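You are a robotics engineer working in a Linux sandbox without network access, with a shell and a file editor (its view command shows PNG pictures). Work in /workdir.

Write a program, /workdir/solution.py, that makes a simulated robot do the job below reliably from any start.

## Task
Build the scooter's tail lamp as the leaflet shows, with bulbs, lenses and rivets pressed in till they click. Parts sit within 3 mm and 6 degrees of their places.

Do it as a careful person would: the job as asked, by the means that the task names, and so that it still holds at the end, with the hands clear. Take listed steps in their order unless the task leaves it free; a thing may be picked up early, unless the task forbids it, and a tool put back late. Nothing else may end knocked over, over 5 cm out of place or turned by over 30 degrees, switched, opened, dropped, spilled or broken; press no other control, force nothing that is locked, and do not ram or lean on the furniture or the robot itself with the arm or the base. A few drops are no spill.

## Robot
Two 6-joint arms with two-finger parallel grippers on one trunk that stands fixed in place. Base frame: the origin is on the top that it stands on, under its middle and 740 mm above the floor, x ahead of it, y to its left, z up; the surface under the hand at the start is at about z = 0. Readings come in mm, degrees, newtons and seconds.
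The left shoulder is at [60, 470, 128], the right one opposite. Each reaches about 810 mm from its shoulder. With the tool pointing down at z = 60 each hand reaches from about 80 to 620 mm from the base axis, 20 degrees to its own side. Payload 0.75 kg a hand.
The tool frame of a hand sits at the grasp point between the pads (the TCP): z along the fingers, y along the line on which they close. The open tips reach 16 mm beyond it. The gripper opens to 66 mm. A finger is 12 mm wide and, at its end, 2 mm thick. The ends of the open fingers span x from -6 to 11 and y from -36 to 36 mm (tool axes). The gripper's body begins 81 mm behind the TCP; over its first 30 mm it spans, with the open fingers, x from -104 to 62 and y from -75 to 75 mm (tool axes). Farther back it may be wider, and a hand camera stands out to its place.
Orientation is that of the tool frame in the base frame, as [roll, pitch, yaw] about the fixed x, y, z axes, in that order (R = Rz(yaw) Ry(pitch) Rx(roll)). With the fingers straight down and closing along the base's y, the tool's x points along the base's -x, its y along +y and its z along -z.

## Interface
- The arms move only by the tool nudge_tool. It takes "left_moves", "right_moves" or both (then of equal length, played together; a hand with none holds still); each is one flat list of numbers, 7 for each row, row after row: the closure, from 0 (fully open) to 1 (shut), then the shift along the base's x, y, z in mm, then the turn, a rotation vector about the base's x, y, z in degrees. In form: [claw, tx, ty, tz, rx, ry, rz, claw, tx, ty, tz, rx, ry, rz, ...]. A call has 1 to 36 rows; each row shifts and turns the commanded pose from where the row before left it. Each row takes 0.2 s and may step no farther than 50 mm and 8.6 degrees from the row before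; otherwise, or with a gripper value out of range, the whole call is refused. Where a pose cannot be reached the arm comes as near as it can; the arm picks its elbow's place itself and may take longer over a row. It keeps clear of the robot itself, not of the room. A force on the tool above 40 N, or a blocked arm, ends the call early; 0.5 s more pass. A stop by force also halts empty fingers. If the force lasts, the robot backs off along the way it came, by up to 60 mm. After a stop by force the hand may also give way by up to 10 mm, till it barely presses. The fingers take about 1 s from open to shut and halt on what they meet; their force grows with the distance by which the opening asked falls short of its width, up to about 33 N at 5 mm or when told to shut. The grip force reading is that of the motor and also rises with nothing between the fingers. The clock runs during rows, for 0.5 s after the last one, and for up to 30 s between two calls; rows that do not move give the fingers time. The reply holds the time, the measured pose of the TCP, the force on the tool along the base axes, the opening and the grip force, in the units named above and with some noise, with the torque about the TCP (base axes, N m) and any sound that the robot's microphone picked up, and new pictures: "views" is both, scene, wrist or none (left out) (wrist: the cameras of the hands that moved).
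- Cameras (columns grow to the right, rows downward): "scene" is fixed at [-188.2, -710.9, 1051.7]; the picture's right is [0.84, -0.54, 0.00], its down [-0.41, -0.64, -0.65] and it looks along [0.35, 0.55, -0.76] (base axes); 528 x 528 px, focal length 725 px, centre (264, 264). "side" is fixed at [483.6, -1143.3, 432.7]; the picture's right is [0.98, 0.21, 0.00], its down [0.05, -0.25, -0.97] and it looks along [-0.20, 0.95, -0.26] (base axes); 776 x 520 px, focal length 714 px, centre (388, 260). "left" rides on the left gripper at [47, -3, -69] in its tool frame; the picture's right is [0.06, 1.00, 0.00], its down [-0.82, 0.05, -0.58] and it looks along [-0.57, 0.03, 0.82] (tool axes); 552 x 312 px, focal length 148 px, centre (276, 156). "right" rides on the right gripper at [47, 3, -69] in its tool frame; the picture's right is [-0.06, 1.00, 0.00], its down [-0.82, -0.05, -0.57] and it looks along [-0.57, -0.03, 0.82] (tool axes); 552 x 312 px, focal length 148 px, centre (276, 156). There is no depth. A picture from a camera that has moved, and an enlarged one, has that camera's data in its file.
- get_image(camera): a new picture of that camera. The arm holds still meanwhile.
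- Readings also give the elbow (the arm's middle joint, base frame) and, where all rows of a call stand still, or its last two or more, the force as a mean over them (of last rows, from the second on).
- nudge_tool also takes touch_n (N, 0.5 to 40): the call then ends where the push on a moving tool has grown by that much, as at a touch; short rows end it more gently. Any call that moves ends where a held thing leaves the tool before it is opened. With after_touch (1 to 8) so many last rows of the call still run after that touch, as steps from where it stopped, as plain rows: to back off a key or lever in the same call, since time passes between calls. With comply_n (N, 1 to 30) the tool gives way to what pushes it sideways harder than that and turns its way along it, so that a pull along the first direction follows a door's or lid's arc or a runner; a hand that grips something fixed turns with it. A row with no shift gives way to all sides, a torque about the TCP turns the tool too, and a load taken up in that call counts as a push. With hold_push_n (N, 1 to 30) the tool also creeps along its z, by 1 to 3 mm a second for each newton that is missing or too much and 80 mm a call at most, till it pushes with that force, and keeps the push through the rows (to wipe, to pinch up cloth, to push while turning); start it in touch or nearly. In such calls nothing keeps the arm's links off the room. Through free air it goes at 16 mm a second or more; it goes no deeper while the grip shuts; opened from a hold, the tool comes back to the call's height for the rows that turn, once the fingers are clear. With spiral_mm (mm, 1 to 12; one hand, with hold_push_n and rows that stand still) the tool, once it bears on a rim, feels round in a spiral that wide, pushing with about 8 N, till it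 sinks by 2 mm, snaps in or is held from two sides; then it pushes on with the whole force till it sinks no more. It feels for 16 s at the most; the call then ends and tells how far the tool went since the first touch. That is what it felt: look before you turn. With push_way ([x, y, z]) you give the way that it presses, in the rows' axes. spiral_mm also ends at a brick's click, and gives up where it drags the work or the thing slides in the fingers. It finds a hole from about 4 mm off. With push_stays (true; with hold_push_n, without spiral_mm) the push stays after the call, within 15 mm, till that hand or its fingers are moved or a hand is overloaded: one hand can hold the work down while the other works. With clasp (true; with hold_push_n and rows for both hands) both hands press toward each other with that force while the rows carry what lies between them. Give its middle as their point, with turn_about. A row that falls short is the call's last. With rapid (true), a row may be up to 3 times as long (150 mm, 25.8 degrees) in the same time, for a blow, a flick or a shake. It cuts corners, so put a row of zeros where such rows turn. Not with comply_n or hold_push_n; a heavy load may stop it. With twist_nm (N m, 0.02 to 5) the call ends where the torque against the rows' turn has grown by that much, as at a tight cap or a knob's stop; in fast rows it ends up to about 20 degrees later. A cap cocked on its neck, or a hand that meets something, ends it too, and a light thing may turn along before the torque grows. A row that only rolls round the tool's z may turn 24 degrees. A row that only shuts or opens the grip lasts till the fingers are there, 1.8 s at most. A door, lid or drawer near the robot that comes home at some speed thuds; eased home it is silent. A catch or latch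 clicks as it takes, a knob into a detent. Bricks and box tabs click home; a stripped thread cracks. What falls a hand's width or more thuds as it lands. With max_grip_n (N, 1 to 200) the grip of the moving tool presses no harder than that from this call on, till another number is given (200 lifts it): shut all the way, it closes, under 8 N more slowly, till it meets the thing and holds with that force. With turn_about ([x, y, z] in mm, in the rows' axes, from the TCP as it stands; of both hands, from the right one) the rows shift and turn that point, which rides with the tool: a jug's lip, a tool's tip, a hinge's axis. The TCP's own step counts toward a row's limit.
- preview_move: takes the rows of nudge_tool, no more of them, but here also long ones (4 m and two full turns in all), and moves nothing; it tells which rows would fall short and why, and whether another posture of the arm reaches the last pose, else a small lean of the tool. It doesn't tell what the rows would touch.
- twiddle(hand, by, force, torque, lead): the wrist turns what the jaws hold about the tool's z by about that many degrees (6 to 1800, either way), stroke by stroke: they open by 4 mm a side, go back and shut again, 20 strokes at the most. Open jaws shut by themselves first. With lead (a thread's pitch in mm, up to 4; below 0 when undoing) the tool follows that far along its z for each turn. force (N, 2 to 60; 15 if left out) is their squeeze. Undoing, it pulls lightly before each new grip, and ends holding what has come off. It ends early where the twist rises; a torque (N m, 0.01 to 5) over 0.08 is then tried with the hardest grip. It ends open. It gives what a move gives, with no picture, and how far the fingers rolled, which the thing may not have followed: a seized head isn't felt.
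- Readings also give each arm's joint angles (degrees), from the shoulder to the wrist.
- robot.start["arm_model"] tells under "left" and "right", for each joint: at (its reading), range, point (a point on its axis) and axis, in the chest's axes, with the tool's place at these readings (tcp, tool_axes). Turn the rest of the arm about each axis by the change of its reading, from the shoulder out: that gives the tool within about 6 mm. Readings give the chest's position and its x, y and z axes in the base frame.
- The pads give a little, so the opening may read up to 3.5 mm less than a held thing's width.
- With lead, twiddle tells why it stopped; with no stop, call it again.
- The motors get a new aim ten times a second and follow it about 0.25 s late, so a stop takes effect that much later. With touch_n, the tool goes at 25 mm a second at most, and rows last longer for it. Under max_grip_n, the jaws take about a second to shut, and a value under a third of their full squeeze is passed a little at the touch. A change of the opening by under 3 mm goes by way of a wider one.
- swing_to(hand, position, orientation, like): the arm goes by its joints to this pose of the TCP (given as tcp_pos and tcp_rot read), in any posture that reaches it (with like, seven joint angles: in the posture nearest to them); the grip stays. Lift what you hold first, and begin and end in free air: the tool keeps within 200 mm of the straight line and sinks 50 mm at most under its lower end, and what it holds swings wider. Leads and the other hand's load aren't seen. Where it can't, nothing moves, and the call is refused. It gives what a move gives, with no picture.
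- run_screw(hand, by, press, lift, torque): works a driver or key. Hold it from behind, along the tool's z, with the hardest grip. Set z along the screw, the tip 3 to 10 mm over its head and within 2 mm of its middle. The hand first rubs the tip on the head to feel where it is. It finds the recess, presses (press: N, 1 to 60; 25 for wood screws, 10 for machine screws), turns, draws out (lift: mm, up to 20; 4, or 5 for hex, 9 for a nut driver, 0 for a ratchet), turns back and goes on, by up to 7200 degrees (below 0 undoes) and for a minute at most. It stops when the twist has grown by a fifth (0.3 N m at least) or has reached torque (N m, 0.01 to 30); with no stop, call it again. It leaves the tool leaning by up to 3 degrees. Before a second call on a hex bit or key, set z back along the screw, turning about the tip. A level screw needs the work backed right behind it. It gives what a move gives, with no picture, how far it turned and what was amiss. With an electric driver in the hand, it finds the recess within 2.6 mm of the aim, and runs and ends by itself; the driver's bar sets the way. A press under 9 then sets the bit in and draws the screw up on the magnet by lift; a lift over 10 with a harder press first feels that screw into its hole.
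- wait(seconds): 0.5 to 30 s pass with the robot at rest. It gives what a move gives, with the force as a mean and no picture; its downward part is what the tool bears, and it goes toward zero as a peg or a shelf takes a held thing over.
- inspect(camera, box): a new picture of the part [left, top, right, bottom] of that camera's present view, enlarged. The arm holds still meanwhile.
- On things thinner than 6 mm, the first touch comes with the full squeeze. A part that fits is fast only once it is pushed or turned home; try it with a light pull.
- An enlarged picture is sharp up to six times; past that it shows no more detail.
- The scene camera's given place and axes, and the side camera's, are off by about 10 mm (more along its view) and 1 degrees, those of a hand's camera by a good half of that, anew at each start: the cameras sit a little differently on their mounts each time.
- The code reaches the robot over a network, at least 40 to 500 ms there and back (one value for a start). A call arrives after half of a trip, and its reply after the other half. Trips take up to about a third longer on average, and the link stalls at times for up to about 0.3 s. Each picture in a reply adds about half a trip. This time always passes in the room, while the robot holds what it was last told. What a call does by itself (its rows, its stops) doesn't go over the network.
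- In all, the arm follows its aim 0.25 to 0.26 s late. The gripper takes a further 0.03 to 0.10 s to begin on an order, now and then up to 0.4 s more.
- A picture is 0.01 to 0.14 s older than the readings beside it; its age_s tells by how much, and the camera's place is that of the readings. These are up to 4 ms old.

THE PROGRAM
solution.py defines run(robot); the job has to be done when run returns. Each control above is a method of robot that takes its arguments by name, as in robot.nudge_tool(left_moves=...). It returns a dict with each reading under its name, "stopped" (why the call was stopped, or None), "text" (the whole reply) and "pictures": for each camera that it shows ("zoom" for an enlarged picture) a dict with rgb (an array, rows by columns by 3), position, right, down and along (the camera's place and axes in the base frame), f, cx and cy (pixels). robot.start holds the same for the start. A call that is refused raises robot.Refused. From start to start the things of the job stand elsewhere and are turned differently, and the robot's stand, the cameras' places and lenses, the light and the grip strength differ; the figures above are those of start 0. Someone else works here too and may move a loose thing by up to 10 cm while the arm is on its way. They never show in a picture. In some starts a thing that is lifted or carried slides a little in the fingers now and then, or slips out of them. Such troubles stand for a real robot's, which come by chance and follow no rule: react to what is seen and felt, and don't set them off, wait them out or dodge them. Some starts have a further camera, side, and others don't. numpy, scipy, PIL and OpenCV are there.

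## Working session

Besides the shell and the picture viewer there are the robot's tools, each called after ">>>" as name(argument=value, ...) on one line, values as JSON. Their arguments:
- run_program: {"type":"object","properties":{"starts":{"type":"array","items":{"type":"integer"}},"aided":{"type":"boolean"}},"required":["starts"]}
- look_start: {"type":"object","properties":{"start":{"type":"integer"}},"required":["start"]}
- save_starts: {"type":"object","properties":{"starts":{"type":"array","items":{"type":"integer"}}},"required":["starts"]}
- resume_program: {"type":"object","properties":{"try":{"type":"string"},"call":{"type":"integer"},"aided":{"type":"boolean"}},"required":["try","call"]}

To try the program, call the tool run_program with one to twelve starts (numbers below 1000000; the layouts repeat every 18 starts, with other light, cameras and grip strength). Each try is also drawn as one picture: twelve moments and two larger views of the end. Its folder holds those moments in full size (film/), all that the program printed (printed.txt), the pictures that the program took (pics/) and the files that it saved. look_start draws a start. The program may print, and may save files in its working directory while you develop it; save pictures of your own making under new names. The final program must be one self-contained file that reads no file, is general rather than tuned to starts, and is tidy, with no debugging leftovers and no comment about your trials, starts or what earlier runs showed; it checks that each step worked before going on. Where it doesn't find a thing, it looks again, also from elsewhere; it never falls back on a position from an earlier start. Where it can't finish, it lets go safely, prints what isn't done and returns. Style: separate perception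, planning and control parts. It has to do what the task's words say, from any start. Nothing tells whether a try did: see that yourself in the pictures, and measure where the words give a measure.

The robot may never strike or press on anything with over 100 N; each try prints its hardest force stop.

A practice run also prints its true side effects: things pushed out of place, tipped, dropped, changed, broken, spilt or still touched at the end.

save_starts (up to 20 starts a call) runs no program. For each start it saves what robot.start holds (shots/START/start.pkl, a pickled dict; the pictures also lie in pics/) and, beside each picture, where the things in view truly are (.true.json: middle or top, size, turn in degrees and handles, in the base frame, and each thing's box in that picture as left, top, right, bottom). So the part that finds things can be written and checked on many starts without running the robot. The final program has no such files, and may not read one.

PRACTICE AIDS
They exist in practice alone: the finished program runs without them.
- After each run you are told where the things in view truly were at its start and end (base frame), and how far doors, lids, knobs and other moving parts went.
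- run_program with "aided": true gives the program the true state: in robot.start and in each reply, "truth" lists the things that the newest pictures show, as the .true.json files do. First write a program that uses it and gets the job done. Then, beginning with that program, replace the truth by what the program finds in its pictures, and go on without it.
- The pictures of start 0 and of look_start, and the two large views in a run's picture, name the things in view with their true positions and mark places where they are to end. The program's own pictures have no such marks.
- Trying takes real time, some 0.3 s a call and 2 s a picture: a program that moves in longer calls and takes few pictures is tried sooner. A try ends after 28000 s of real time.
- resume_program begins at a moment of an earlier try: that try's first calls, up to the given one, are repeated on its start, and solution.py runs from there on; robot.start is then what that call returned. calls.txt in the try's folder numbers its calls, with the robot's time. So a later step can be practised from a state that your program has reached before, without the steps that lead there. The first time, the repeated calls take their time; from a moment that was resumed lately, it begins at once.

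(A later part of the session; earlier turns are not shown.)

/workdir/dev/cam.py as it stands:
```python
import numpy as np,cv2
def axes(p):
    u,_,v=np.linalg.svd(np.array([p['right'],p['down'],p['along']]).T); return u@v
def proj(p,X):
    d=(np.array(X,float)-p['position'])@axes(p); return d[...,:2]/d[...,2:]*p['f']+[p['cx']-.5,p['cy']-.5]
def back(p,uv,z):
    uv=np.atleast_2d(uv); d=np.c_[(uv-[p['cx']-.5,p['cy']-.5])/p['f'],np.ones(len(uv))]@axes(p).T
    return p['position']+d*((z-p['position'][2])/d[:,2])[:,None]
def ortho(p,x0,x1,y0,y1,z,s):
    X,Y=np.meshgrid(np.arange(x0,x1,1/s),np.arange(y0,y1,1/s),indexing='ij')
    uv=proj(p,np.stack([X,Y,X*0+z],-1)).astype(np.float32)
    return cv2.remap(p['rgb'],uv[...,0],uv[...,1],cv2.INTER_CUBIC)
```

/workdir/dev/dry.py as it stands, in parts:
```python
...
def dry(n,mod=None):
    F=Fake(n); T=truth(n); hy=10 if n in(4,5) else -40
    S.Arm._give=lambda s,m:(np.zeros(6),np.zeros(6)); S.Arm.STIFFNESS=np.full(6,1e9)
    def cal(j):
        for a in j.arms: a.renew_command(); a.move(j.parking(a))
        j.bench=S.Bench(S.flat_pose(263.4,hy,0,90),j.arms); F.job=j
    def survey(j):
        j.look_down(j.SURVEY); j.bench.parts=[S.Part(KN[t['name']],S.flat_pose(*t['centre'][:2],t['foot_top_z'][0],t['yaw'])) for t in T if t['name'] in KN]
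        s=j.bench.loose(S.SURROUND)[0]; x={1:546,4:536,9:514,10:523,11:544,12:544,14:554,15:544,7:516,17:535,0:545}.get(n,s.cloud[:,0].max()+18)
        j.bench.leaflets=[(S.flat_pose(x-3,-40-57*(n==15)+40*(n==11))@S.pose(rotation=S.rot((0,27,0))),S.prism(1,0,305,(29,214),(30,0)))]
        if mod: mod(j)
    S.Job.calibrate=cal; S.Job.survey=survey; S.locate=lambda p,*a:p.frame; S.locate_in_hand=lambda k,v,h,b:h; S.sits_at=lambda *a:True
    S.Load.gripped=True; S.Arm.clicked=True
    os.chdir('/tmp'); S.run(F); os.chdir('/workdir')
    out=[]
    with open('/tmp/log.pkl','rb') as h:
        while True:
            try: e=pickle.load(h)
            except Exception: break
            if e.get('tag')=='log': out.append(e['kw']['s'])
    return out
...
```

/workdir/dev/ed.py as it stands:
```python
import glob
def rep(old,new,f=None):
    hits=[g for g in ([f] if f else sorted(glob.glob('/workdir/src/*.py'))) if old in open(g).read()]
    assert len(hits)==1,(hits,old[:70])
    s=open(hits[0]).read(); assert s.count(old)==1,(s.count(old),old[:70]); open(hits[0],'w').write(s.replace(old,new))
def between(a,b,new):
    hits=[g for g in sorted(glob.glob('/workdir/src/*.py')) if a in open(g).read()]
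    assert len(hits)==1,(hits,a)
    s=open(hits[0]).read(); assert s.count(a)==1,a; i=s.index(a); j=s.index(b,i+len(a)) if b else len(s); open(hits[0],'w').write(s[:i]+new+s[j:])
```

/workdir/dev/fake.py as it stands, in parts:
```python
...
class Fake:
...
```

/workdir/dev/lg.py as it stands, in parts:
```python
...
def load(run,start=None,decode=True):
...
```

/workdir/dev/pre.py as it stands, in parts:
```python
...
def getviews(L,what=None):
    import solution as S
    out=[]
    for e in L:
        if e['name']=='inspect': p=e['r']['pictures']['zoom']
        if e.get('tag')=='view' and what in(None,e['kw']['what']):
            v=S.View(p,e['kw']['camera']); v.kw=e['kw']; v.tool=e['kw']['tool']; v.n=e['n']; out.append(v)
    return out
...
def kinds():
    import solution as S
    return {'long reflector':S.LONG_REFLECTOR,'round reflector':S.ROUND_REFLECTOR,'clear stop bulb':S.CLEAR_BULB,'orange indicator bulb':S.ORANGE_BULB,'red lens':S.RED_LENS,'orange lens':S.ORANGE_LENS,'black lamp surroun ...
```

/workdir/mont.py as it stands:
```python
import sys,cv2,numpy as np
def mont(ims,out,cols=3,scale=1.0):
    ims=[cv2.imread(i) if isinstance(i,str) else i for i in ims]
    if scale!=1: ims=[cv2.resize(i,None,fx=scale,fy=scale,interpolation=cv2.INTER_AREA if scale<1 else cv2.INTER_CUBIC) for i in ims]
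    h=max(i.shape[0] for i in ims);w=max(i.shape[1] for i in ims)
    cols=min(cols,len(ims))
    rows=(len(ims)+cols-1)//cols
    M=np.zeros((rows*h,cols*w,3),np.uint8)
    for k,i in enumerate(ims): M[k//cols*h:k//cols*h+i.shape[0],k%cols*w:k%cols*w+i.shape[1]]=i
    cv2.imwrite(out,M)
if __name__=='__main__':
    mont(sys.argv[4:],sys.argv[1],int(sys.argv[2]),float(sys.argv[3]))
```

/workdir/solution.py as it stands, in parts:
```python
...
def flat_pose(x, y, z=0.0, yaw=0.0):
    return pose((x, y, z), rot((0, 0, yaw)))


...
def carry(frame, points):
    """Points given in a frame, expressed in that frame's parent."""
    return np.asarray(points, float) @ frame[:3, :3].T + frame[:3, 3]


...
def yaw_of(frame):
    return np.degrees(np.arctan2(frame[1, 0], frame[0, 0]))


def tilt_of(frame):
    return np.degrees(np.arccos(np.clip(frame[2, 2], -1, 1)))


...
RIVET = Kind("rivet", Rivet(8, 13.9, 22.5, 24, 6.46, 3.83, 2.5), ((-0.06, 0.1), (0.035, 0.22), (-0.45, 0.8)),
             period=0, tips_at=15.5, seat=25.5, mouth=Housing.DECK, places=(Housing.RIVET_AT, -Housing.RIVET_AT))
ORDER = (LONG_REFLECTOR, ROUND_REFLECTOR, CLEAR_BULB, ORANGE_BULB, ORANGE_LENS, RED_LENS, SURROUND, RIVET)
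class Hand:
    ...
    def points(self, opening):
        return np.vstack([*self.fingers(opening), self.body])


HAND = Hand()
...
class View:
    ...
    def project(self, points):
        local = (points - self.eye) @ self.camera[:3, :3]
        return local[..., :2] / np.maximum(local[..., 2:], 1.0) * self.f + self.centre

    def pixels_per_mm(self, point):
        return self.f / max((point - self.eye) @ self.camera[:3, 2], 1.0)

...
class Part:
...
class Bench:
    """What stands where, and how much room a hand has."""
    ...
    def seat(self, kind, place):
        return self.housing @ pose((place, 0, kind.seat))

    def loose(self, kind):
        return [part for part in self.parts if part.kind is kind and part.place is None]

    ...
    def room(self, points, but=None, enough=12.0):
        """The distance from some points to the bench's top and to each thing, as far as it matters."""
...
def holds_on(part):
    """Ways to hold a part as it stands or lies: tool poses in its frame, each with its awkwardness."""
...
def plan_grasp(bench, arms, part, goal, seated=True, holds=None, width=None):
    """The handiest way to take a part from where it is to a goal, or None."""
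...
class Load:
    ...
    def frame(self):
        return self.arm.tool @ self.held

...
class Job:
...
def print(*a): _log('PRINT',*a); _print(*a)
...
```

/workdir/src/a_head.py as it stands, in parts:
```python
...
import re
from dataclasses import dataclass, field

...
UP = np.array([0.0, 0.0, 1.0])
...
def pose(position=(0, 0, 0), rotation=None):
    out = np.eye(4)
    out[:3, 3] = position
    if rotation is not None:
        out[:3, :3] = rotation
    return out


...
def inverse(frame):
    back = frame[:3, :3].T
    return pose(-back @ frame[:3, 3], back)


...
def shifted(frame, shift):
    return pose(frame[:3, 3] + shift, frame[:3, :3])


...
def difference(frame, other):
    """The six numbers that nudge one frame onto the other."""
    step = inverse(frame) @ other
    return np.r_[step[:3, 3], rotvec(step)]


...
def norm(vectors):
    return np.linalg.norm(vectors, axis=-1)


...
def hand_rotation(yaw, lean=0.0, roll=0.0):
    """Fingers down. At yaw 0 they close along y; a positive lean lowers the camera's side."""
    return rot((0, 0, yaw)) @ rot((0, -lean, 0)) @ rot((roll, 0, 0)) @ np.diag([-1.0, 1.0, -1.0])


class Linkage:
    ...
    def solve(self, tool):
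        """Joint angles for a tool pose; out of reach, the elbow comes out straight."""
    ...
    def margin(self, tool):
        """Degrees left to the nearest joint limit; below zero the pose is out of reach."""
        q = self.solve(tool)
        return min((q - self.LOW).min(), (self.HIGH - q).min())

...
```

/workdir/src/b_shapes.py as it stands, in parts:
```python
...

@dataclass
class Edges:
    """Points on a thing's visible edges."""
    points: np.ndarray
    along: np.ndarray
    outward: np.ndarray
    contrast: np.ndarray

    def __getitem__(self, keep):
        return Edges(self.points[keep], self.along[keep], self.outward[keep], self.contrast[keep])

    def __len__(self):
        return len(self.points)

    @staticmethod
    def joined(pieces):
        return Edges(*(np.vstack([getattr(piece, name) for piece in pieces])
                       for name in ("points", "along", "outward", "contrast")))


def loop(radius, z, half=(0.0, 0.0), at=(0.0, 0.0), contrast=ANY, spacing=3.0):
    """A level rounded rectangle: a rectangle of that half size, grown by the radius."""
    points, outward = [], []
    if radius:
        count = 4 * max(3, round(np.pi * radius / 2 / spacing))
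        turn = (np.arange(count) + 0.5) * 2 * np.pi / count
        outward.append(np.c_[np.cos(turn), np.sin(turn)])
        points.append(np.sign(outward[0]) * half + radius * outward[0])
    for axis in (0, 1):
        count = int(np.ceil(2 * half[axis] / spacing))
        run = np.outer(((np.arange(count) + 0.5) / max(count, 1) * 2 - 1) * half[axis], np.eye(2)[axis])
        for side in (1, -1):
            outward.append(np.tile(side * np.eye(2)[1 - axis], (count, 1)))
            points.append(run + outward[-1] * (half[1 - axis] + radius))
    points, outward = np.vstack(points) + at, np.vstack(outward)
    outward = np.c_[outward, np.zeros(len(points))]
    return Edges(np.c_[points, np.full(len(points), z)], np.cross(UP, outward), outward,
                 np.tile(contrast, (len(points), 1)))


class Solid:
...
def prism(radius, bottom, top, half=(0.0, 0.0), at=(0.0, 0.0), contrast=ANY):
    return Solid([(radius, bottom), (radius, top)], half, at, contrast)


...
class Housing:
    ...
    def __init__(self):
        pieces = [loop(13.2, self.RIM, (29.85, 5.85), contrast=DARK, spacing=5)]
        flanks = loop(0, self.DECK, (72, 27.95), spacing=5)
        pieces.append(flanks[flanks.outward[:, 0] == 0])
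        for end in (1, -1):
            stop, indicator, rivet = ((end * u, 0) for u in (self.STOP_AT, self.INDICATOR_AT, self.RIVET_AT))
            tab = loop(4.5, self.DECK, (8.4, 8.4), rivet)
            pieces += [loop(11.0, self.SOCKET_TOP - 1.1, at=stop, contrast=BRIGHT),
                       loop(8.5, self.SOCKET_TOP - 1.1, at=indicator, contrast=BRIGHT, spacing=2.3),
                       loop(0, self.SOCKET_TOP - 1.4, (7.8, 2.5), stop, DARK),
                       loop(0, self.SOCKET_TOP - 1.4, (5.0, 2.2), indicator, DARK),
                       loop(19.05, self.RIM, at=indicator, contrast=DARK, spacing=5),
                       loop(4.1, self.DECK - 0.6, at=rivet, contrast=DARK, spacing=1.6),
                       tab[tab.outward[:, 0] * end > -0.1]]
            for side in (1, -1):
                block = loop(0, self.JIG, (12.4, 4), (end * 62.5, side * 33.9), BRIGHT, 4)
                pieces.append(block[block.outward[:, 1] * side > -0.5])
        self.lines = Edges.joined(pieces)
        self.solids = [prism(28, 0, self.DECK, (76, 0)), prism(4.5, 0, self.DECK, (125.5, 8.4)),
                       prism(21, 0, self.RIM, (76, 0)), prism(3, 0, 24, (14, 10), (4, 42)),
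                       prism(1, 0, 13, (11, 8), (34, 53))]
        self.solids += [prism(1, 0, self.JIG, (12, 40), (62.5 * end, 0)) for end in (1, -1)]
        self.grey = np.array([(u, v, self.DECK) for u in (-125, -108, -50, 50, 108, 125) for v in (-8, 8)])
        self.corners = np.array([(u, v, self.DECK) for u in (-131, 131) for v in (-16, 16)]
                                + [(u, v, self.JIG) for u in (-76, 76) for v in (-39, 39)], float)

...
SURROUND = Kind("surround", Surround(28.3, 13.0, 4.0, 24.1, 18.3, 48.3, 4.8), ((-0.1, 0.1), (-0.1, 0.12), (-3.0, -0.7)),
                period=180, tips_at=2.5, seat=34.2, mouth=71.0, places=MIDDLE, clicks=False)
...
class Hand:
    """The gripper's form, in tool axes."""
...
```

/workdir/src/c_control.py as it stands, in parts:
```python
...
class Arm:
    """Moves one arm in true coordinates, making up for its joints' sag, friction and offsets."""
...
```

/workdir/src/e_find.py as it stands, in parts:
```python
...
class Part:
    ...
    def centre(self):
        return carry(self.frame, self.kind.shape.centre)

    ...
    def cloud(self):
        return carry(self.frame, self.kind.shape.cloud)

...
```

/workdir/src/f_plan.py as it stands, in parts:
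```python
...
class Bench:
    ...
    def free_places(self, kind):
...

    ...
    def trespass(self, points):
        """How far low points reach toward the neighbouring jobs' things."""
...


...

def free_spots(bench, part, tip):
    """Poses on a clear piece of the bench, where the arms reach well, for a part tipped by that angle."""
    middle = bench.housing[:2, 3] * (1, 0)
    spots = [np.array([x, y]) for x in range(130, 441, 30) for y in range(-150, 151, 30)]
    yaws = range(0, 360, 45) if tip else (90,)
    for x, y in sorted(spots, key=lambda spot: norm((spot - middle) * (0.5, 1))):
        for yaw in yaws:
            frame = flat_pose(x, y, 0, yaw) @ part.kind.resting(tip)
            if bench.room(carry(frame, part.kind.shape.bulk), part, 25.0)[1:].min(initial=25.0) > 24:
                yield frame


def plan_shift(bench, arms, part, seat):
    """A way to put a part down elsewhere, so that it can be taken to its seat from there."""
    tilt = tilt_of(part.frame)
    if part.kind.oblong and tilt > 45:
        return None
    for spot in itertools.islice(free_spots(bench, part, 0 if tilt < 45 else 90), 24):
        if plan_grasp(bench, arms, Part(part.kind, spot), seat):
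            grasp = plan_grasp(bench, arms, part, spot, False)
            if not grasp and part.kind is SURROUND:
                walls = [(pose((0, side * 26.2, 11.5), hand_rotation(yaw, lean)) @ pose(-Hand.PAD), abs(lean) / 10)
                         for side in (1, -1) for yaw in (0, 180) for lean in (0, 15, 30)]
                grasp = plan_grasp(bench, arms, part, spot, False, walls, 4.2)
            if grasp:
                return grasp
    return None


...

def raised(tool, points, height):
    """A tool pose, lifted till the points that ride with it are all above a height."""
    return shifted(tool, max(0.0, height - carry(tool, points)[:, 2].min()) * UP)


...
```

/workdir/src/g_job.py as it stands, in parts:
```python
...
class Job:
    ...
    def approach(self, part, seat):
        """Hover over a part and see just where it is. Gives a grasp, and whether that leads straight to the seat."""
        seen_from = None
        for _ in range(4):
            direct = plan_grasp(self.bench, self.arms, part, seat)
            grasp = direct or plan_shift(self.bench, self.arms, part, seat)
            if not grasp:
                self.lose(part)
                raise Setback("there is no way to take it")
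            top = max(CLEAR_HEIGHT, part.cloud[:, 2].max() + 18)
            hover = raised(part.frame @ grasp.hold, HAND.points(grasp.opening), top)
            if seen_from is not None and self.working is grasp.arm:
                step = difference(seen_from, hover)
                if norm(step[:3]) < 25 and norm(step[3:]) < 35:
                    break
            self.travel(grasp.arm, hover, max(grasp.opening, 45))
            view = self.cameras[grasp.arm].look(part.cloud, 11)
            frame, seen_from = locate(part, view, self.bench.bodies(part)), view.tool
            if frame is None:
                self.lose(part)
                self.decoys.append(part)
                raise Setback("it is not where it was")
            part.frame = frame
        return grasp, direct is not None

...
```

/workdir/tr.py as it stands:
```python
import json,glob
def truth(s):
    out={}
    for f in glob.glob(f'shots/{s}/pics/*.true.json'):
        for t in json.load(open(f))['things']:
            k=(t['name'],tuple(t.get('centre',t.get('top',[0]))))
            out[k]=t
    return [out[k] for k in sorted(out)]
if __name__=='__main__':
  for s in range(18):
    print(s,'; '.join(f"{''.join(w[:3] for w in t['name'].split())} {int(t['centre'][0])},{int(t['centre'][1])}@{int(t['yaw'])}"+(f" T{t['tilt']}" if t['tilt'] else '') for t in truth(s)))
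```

```bash
cd /workdir && cat > dev/p1.py <<'E'
from fake import *
from solution import *
from tr import truth
KN=kinds()
def mk(n):
    F=Fake(n); j=Job(F); T=truth(n); hy=10 if n in(4,5) else -40
    j.bench=Bench(flat_pose(263.4,hy,0,90),j.arms)
    j.bench.parts=[Part(KN[t['name']],flat_pose(*t['centre'][:2],t['foot_top_z'][0],t['yaw'])) for t in T if t['name'] in KN]
    return j
if __name__=='__main__':
    j=mk(1); b=j.bench
    for k in ORDER[:-1]:
        for p,pl in zip(b.loose(k),k.places): p.frame=b.seat(k,pl); p.place=pl
    for p in b.loose(RIVET):
        print(p.centre)
        for pl in RIVET.places:
            t=time.time(); g=plan_grasp(b,j.arms,p,b.seat(RIVET,pl)); print(pl,g and (g.arm.side,g.cost),time.time()-t)
        res=[]
        for hold,c in holds_on(p):
            tool=p.frame@hold; r=b.room(carry(tool,HAND.points(23)),p); res.append((r.min().round(1),int(r.argmin()),round(yaw_of(tool)),round(180-tilt_of(tool))))
        print(sorted(res)[::-1][:10])
E
./py dev/p1.py; ls shots/1/pics
```

```text
000_left.json
000_left.png
000_left.true.json
000_right.json
000_right.png
000_right.true.json
000_scene.json
000_scene.png
000_scene.true.json
000_side.json
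000_side.png
000_side.true.jsonTraceback (most recent call last):
  File "/workdir/dev/p1.py", line 15, in <module>
    print(p.centre)
    ~~~~~^^^^^^^^^^
  File "/workdir/solution.py", line 1801, in print
    def print(*a): _log('PRINT',*a); _print(*a)
                   ~~~~^^^^^^^^^^^^
  File "/workdir/solution.py", line 1766, in _log
    def _log(*s): _G['r'].note('log',s=' '.join(str(x) for x in s))
                  ~~^^^^^
KeyError: 'r'
```

```bash
cd /workdir && sed -i "s/^def _log(\*s): _G\['r'\]/def _log(*s): 'r' in _G and _G['r']/" dev/trace.py && ./build && ./py dev/p1.py
```

```text
[305. -80.  12.]
117.0 None 1.2077231407165527
-117.0 None 1.2029273509979248
[(np.float64(-0.6), 5, 31, 40), (np.float64(-2.3), 6, -164, 10), (np.float64(-2.4), 8, 31, 30), (np.float64(-2.8), 7, -149, 20), (np.float64(-3.0), 7, 16, 20), (np.float64(-3.0), 5, -164, 20), (np.float64(-3.7), 6, 16, 30), (np.float64(-3.9), 6, 46, 40), (np.float64(-3.9), 5, 16, 40), (np.float64(-4.1), 6, 166, 10)]
[ 456. -287.   12.]
117.0 ('right', np.float64(8.957432339052746)) 0.3097052574157715
-117.0 ('right', np.float64(7.3521710707668735)) 0.39299821853637695
[(np.float64(12.0), 0, 168, 40), (np.float64(12.0), 0, 168, 30), (np.float64(12.0), 0, 168, 20), (np.float64(12.0), 0, 168, 20), (np.float64(12.0), 0, 168, 10), (np.float64(12.0), 0, 168, 10), (np.float64(12.0), 0, 168, 0), (np.float64(12.0), 0, 153, 40), (np.float64(12.0), 0, 153, 30), (np.float64(12.0), 0, 153, 20)]
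```

```bash
cd /workdir && cat > /tmp/v.py <<'E'
from pre import *
import solution as S
L=load(13,19); V=getviews(L)
ims=[]
for v in V:
    u=v.project(np.array([[305,-80,12.]]))[0]
    if 60<u[0]<v.rgb.shape[1]-60 and 60<u[1]<v.rgb.shape[0]-60:
        z=v.pixels_per_mm(np.array([305,-80,12.])); r=int(55*z)
        im=cv2.getRectSubPix(v.rgb,(2*r,2*r),tuple(map(float,u))); ims.append(cv2.resize(im[...,::-1],(400,400),interpolation=cv2.INTER_CUBIC))
print(len(ims),len(V))
ins=[e for e in L if e['name']=='inspect'][:20]
ims=ims[:3]+[cv2.resize(ins[i]['r']['pictures']['zoom']['rgb'][...,::-1],(600,340)) for i in (3,4,14,19)]
top=np.hstack((ims[:-4]+[np.zeros((400,400,3),np.uint8)]*3)[:3])
cv2.imwrite('v/a.png',np.vstack([top,np.hstack(ims[-4:-2]),np.hstack(ims[-2:])]))
E
./py /tmp/v.py
```

```text
1 13
```

View /workdir/v/a.png

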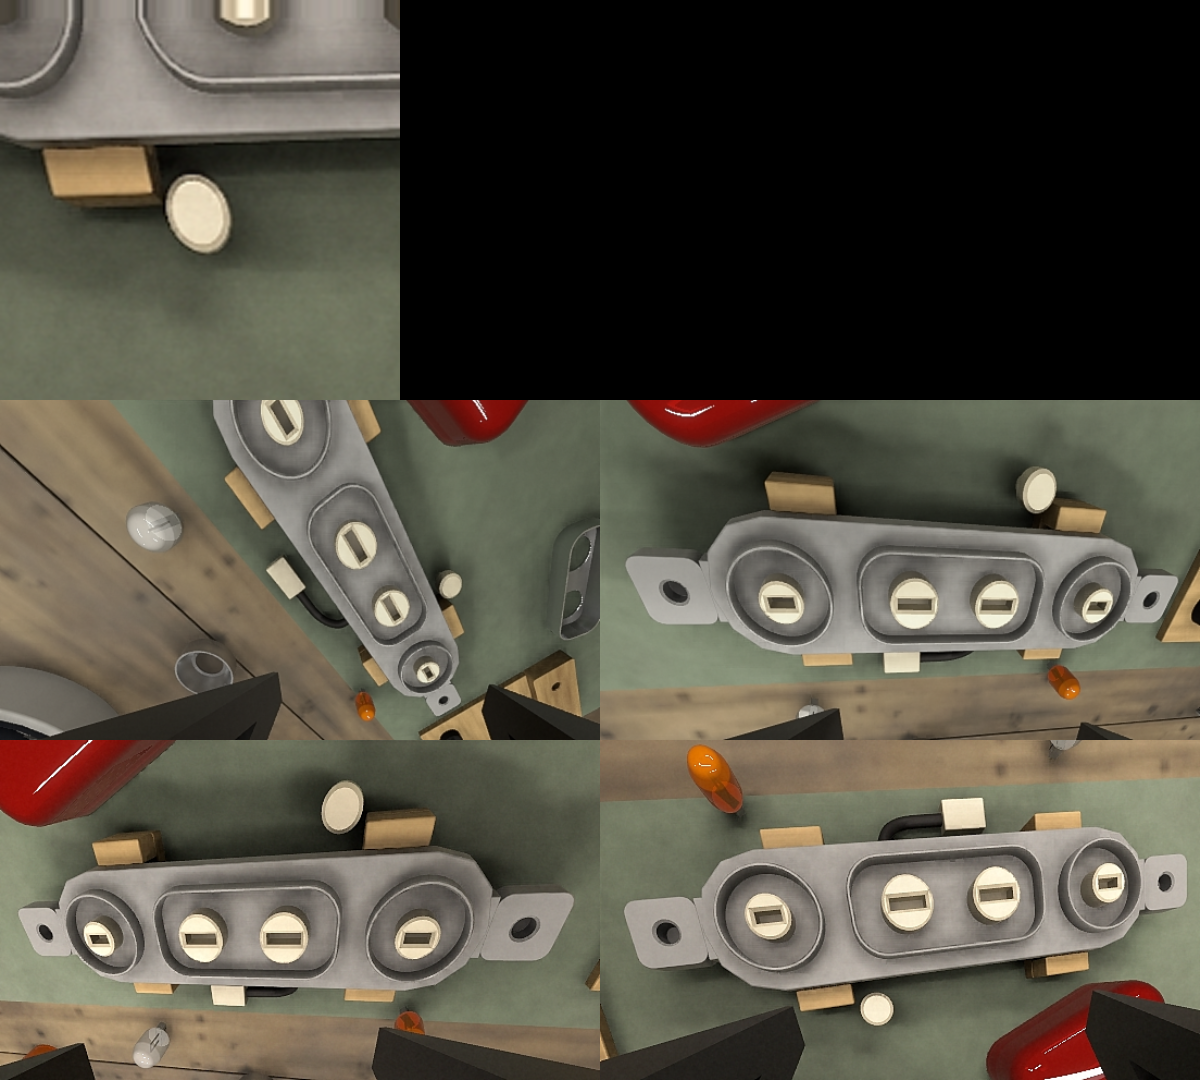

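```bash
cd /workdir && cat > /tmp/e.py <<'E'
from ed import *
rep("""        self.solids += [prism(1, 0, self.JIG, (12, 40), (62.5 * end, 0)) for end in (1, -1)]
""","""        self.solids += [prism(0.5, 0, top, (12, reach), (62.5 * end, 0))
                        for end in (1, -1) for top, reach in ((self.JIG, 37.6), (12, 40))]
""")
E
./py /tmp/e.py && ./build && cat > /tmp/v.py <<'E'
from p1 import *
j=mk(1); b=j.bench
for k in ORDER[:-1]:
    for p,pl in zip(b.loose(k),k.places): p.frame=b.seat(k,pl); p.place=pl
p=b.loose(RIVET)[0]; print([t for t in truth(1) if 'rivet' in t['name']][0])
p.frame=flat_pose(*p.frame[:2,3])
for op in (23,21):
 for side in (0,):
  for lean in (-60,-50,-40,-30,-20,20,30,40,50,60):
    res=[]
    for yaw in np.arange(0,360,5):
        a=np.radians(abs(lean)); h=RIVET.tips_at+7*np.cos(a)+5*np.sin(a)
        tool=p.frame@pose((0,0,h),hand_rotation(yaw,lean))@pose(-Hand.PAD)
        r=b.room(carry(tool,HAND.points(op)),p); res.append((float(r.min().round(1)),int(yaw),[round(a.links.margin(tool)) for a in j.arms]))
    print(op,lean,round(h,1),sorted(res)[::-1][:3])
E
./py /tmp/v.py
```

```text
{'name': 'push rivet', 'centre': [305.0, -80.0, 12.0], 'size': [16.0, 16.0, 24.0], 'yaw': 46.0, 'tilt': 0, 'foot_top_z': [0.0, 24.0], 'box': [172, 40, 186, 53]}
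23 -60 23.3 [(-53.2, 355, [-14, 6]), (-53.2, 350, [-14, 9]), (-53.2, 345, [-14, 12])]
23 -50 23.8 [(-2.6, 50, [13, -20]), (-2.6, 45, [10, -20]), (-2.6, 40, [6, -19])]
23 -40 24.1 [(0.3, 25, [-14, 7]), (-0.4, 30, [-12, 4]), (-0.4, 20, [-14, 9])]
23 -30 24.1 [(0.8, 25, [-14, 16]), (0.1, 30, [-9, 15]), (0.1, 20, [-14, 18])]
23 -20 23.8 [(0.8, 20, [-14, 25]), (-0.4, 15, [-14, 26]), (-0.8, 25, [-14, 24])]
23 20 23.8 [(-0.6, 195, [-14, 23]), (-1.5, 190, [-14, 27]), (-2.4, 200, [-14, 19])]
23 30 24.1 [(0.1, 200, [-14, 18]), (-0.7, 205, [-14, 14]), (-1.1, 195, [-14, 20])]
23 40 24.1 [(0.3, 205, [-14, 8]), (-0.4, 210, [-11, 5]), (-0.4, 200, [-14, 10])]
23 50 23.8 [(0.1, 205, [-14, -8]), (-0.6, 210, [-14, -16]), (-0.6, 200, [-14, -3])]
23 60 23.3 [(0.1, 205, [-14, -21]), (-0.6, 210, [-14, -23]), (-0.6, 200, [-14, -18])]
21 -60 23.3 [(-53.2, 355, [-14, 6]), (-53.2, 350, [-14, 9]), (-53.2, 345, [-14, 12])]
21 -50 23.8 [(-2.6, 355, [-14, 13]), (-2.6, 340, [-14, 20]), (-2.6, 55, [16, -21])]
21 -40 24.1 [(0.4, 25, [-14, 7]), (0.1, 30, [-12, 4]), (-0.4, 35, [3, 2])]
21 -30 24.1 [(0.8, 25, [-14, 16]), (0.6, 30, [-9, 15]), (-0.3, 20, [-14, 18])]
21 -20 23.8 [(0.4, 20, [-14, 25]), (-0.6, 25, [-14, 24]), (-0.6, 15, [-14, 26])]
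21 20 23.8 [(-0.6, 195, [-14, 23]), (-1.7, 190, [-14, 27]), (-2.1, 200, [-14, 19])]
21 30 24.1 [(-0.3, 205, [-14, 14]), (-0.3, 200, [-14, 18]), (-1.3, 195, [-14, 20])]
21 40 24.1 [(0.4, 205, [-14, 8]), (0.1, 210, [-11, 5]), (-0.4, 215, [3, 3])]
21 50 23.8 [(0.2, 205, [-14, -8]), (-0.1, 210, [-14, -16]), (-0.6, 215, [1, -18])]
21 60 23.3 [(0.2, 205, [-14, -21]), (-0.1, 210, [-14, -23]), (-0.6, 215, [-3, -24])]
```

```bash
cd /workdir && cat > /tmp/e.py <<'E'
from ed import *
between("@dataclass\nclass Grasp:","def free_spots(",'''@dataclass
class Grasp:
    arm: Arm
    hold: np.ndarray      # the tool's pose in the part's frame
    width: float          # of what lies between the fingers
    opening: float
    cost: float
    goal: np.ndarray = None


def posture_cost(arm, tool):
    """How awkward a tool pose is for an arm; infinite if it is out of reach."""
    margin, q = arm.links.margin(tool), arm.links.solve(tool)
    if abs(tool[2, 1]) > 0.3 or margin < 3 or arm.links.margin(shifted(tool, 45 * UP)) < 0:
        return np.inf
    return (max(0, 25 - margin) / 12) ** 2 + (q[3] / 40) ** 2 + (q[5] / 110) ** 2 + (tool[2, 1] / 0.1) ** 2


def crowding_cost(bench, tool, opening, but):
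    """How cramped a hand is; infinite if something is in its way."""
    points = carry(tool, HAND.points(opening))
    room = bench.room(points, but)
    if room.min() < -0.5:
        return np.inf
    return (12 / np.maximum(room, 1) - 1 + 12 * np.maximum(1 - room, 0)).sum() + bench.trespass(points) / 8


def pose_cost(bench, arm, tool, opening, but):
    cost = posture_cost(arm, tool)
    return cost + crowding_cost(bench, tool, opening, but) if cost < np.inf else cost


def holds_on(part, cramped):
    """Ways to hold a part as it stands or lies: tool poses in its frame, each with its awkwardness."""
    kind, tilt, foot = part.kind, tilt_of(part.frame), part.cloud[:, 2].min()
    yaws = np.arange(0, 360, 180 if kind.oblong else 5 if cramped else 15)
    slides = {0.0: 0.0}
    if kind.oblong or cramped:
        slides.update({side * 0.16 * kind.shape.size[0]: 2.0 for side in (1, -1)})
    if tilt < 45:
        leans = {lean: ((lean - 10) / 14) ** 2 for lean in range(-40 if cramped else -20, 41, 10)}
    elif tilt < 135:
        yaws = np.degrees(np.arctan2(part.frame[2, 1], part.frame[2, 0])) + np.array([0, 180])
        leans = {side * lean: 2.0 for lean in (42, 48, 54, 60, 66, 80, 90, 100) for side in (1, -1)}
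    else:
        leans = {side * lean: 2.0 for lean in (125, 140, 155) for side in (1, -1)}
    for lean, slide, yaw in itertools.product(leans, slides, yaws):
        angle = np.radians(abs(lean))
        height = kind.tips_at + 7 * np.cos(angle) + 5 * np.sin(angle)
        if abs(lean) > 70:
            height = kind.shape.solids[0].centre[2]
        pad = flat_pose(0, 0, height, yaw) @ pose((slide if kind.oblong else np.clip(slide, -3, 3), 0, 0),
                                                  hand_rotation(0, lean))
        if not kind.oblong and slide * lean > 0:
            continue
        tool = part.frame @ pad @ pose(-Hand.PAD)
        short = foot + 2.0 - carry(tool, HAND.finger[:10])[:, 2].min()
        yield inverse(part.frame) @ shifted(tool, max(0, short) * UP), leans[lean] + slides[slide]


def wall_holds():
    """Ways to pinch the surround by one long wall, where there is no room to span it."""
    return [(pose((0, side * 26.2, 11.5), hand_rotation(yaw, lean)) @ pose(-Hand.PAD), 5 + abs(lean) / 10)
            for side in (1, -1) for yaw in (0, 180) for lean in (0, 15, 30)]


def feasible(bench, arms, part, holds, width):
    """Those holds that an arm can take where the part is now, as grasps."""
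    grasps = []
    for hold, cost in holds:
        tool = part.frame @ hold
        postures = [posture_cost(arm, tool) for arm in arms]
        if min(postures) < np.inf:
            crowding, opening = min((crowding_cost(bench, tool, opening, part) + 24 / (opening - width), opening)
                                    for opening in np.minimum(width + np.array([14, 7]), Arm.OPENING))
            cost += crowding + 6 * sum(norm(difference(tool, failed)[3:]) < 25 for failed in part.tried)
            grasps += [Grasp(arm, hold, width, opening, cost + posture) for arm, posture in zip(arms, postures)]
    return [grasp for grasp in grasps if grasp.cost < np.inf]


def grasps_of(bench, arms, part):
    grasps = feasible(bench, arms, part, holds_on(part, False), part.kind.width)
    if all(grasp.cost > 18 for grasp in grasps):
        grasps = feasible(bench, arms, part, holds_on(part, True), part.kind.width)
    return grasps


def turns_of(kind, goal, seated):
    """A goal, in each turn about its own axis in which a part may end up there."""
    step = kind.period if kind.period and (seated or kind.oblong) else 15
    return [goal @ flat_pose(0, 0, 0, turn) for turn in np.arange(0, 360, step)]


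def plan_grasp(bench, part, grasps, goal, seated=True):
    """The handiest of these grasps for taking a part to a goal, or None."""
    best, lowest, put_costs = None, np.inf, {}
    for grasp, turned in itertools.product(sorted(grasps, key=lambda g: g.cost), turns_of(part.kind, goal, seated)):
        if grasp.cost > lowest:
            break
        key = grasp.arm.side, tuple(np.round(turned @ grasp.hold, 2).ravel())
        if key not in put_costs:
            put_costs[key] = pose_cost(bench, grasp.arm, turned @ grasp.hold, grasp.width + 6, part)
        if grasp.cost + put_costs[key] < lowest:
            lowest = grasp.cost + put_costs[key]
            best = replace(grasp, cost=lowest, goal=turned)
    return best


''')
between("def plan_shift(","def raised(",'''def plan_shift(bench, arms, part, grasps, seat):
    """A way to put a part down elsewhere, so that it can be taken to its seat from there."""
    upright = tilt_of(part.frame) < 45
    if part.kind is SURROUND and upright:
        grasps = grasps + feasible(bench, arms, part, wall_holds(), 4.2)
    for spot in itertools.islice(free_spots(bench, part, 0 if upright else 90), 24):
        grasp, moved = plan_grasp(bench, part, grasps, spot, False), Part(part.kind, spot)
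        if grasp and plan_grasp(bench, moved, grasps_of(bench, arms, moved), seat):
            return grasp
    return None


def plan_put(bench, arm, part, held, goal, width, seated):
    """The turn of a goal that suits a part as it really lies in the hand, or None."""
    goals = turns_of(part.kind, goal, seated)
    costs = [pose_cost(bench, arm, shifted(turned, 2.5 * UP) @ inverse(held), width + 4, part) for turned in goals]
    return goals[np.argmin(costs)] if min(costs) < np.inf else None


def choose_part(bench, arms, kind):
    """Which loose part goes next, and to which place; twins are shared out so that both go easily."""
    parts, places = bench.loose(kind), bench.free_places(kind)
    for part, place in itertools.product(parts, places):
        if len(places) == 1 or norm((part.centre - bench.seat(kind, place)[:3, 3])[:2]) < 12:
            return part, place
    costs = {}
    for part in parts:
        grasps = grasps_of(bench, arms, part)
        for place in places:
            grasp = plan_grasp(bench, part, grasps, bench.seat(kind, place))
            costs[part, place] = grasp.cost if grasp else 100.0
    sharings = [list(zip(parts, order)) for order in itertools.permutations(places)]
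    return min(min(sharings, key=lambda pairs: sum(costs[pair] for pair in pairs)), key=costs.get)


''')
rep("from dataclasses import dataclass, field","from dataclasses import dataclass, field, replace")
rep("""            direct = plan_grasp(self.bench, self.arms, part, seat)
            grasp = direct or plan_shift(self.bench, self.arms, part, seat)
""","""            grasps = grasps_of(self.bench, self.arms, part)
            direct = plan_grasp(self.bench, part, grasps, seat)
            grasp = direct or plan_shift(self.bench, self.arms, part, grasps, seat)
""")
E
./py /tmp/e.py && ./build && cat > /tmp/v.py <<'E'
from p1 import *
j=mk(1); b=j.bench
for k in ORDER[:-1]:
    for p,pl in zip(b.loose(k),k.places): p.frame=b.seat(k,pl); p.place=pl
p=b.loose(RIVET)[0]
print(hand_rotation(0,30)[:,2])
t=time.time(); G=grasps_of(b,j.arms,p); print(time.time()-t,len(G))
for g in sorted(G,key=lambda g:g.cost)[:8]:
    tool=p.frame@g.hold; print(g.arm.side,round(g.cost,1),g.opening,round(yaw_of(tool)),round(180-tilt_of(tool)),b.room(carry(tool,HAND.points(g.opening)),p).min().round(1), carry(inverse(g.hold),[(0,0,14),(0,0,22.5)]).ravel())
for pl in RIVET.places:
    t=time.time(); g=plan_grasp(b,p,G,b.seat(RIVET,pl)); print(g.cost,time.time()-t)
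E
./py /tmp/v.py
```

```text
[ 0.5   0.   -0.87]
9.436241388320923 49
right 16.3 29.999999756306067 -164 20 3.3 [ 1.56  0.   19.07  4.47  0.   11.09]
right 17.1 29.999999756306067 16 30 2.6 [ 5.31 -0.   18.99  1.06 -0.   11.63]
right 17.1 29.999999756306067 -169 20 1.9 [ 1.56 -0.   19.07  4.47 -0.   11.09]
right 19.8 29.999999756306067 -169 10 2.3 [ 3.41  0.   18.57  4.89  0.   10.19]
right 20.2 29.999999756306067 11 20 1.9 [ 3.44  0.   19.07  0.53  0.   11.09]
right 20.2 22.999999756306067 21 30 2.7 [ 5.31  0.   18.99  1.06  0.   11.63]
right 20.3 22.999999756306067 -159 20 2.8 [ 1.56 -0.   19.07  4.47 -0.   11.09]
right 20.4 29.999999756306067 -174 10 1.2 [ 3.41  0.   18.57  4.89  0.   10.19]
49.84370900418055 0.9416694641113281
22.171824746084432 0.6024894714355469
```

```bash
cd /workdir && sed -i "s#os.chdir('/tmp'); S.run(F); os.chdir('/workdir')#d=f'/tmp/dry{n}'; os.makedirs(d,exist_ok=True); os.chdir(d); S.run(F); os.chdir('/workdir')#; s#open('/tmp/log.pkl','rb')#open(d+'/log.pkl','rb')#" dev/dry.py && (DRY=1 ./py dev/dry.py 1 2 3 5 6 7 8 9 > /tmp/d1.txt 2>&1 & DRY=1 ./py dev/dry.py 10 11 12 13 14 15 16 17 > /tmp/d2.txt 2>&1; wait); cat /tmp/d1.txt /tmp/d2.txt | grep -v "is built" | tr -d "',"
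```

```text
1 [r10:4.9 l10:4.7 r10:4.7 r10:8.0 r10:8.1 r10:7.9 r0:8.4 l0:3.1 r20:3.9 r10:5.5 l20:10.8 r10:9.0 r20:22.2 cpu 52]
2 [r10:4.8 l10:4.7 r10:4.7 r10:7.8 r10:7.8 r10:7.8 l10:8.1 l10:2.6 l20:3.5 l10:11.4 r10:8.1 l10:7.3 r20:17.4 cpu 30]
3 [r10:5.4 l10:4.7 r10:5.0 l10:7.8 r10:8.3 r10:8.2 r0:8.9 l10:2.6 r10:2.7 l10:2.8 r10:8.8 r10:7.4 l20:7.4 cpu 24]
5 [r10:4.8 l10:5.1 l20:10.7 r10:8.2 r20:8.7 r10:7.8 l10:8.2 l10:2.6 l10:2.6 l10:7.2 r20:8.8 r10:8.3 l20:11.9 cpu 22]
6 [r10:5.4 l10:4.7 r10:6.0 r10:8.2 r0:8.5 r10:8.4 r0:8.9 l10:2.6 l20:3.3 r0:4.8 r10:7.9 r10:7.4 r10:9.0 cpu 25]
7 [l10:5.3 l10:4.7 l20:6.7 r10:7.8 r10:8.0 r10:8.0 r10:8.3 r10:2.6 l20:12.0 r10:3.1 l10:7.6 r10:8.9 r20:10.0 cpu 27]
8 [l10:5.2 l10:4.9 l20:5.9 l10:7.8 r0:8.6 r10:8.0 r10:8.3 l10:2.8 l20:3.3 l10:3.6 r10:8.6 r10:7.4 r10:8.9 cpu 30]
9 [r0:6.6 r10:4.7 l10:4.7 r10:8.1 r10:21.1 r10:7.8 r10:8.1 l10:2.6 l20:5.1 r30:11.9 r10:8.5 r10:7.3 l20:8.0 cpu 26]
10 [l10:5.2 l10:4.8 l20:6.9 r10:8.1 r10:8.5 r10:8.0 r10:8.5 r10:2.6 l10:4.6 l10:6.5 r10:7.6 r10:7.3 l20:7.8 cpu 27]
11 [l10:5.4 l10:5.0 r20:5.9 r10:7.9 r10:8.1 r10:7.9 r10:8.2 r10:2.6 l20:8.7 r10:2.9 r20:9.4 l10:7.3 r10:7.4 cpu 28]
12 [r10:9.3 l10:4.7 r20:7.2 r10:7.9 r10:8.1 r10:7.9 r10:7.8 l10:2.6 l20:4.0 l10:3.5 r10:7.8 r10:7.8 l10:8.0 cpu 26]
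13 [r10:5.6 r10:5.2 l0:5.3 r10:7.9 r10:7.9 r10:8.0 r10:8.3 l0:3.1 r20:3.7 l10:2.8 r20:8.9 l10:7.3 r10:7.8 cpu 20]
14 [r10:4.9 r10:5.0 l0:5.3 l10:7.8 r10:8.0 r10:7.8 r10:7.8 l10:2.6 l20:7.6 l10:2.8 l20:10.0 r10:8.7 r10:8.9 cpu 24]
15 [l10:5.0 l10:4.7 r10:4.9 r0:9.3 r10:10.5 r10:7.8 r10:7.8 l10:2.6 l30:4.7 l20:4.1 r10:7.7 l20:7.4 r10:8.3 cpu 22]
16 [r10:5.2 r10:4.7 l0:5.4 l10:7.8 r10:7.9 r10:7.8 r0:8.4 l0:3.1 l20:3.3 l10:3.0 r10:7.7 r10:9.0 r20:12.3 cpu 30]
17 [l10:5.3 l10:4.7 r10:5.0 r10:7.8 r10:7.9 r10:7.8 r10:8.0 l0:3.2 l20:3.3 l10:3.6 r20:9.3 r10:7.3 l20:7.4 cpu 28]
```

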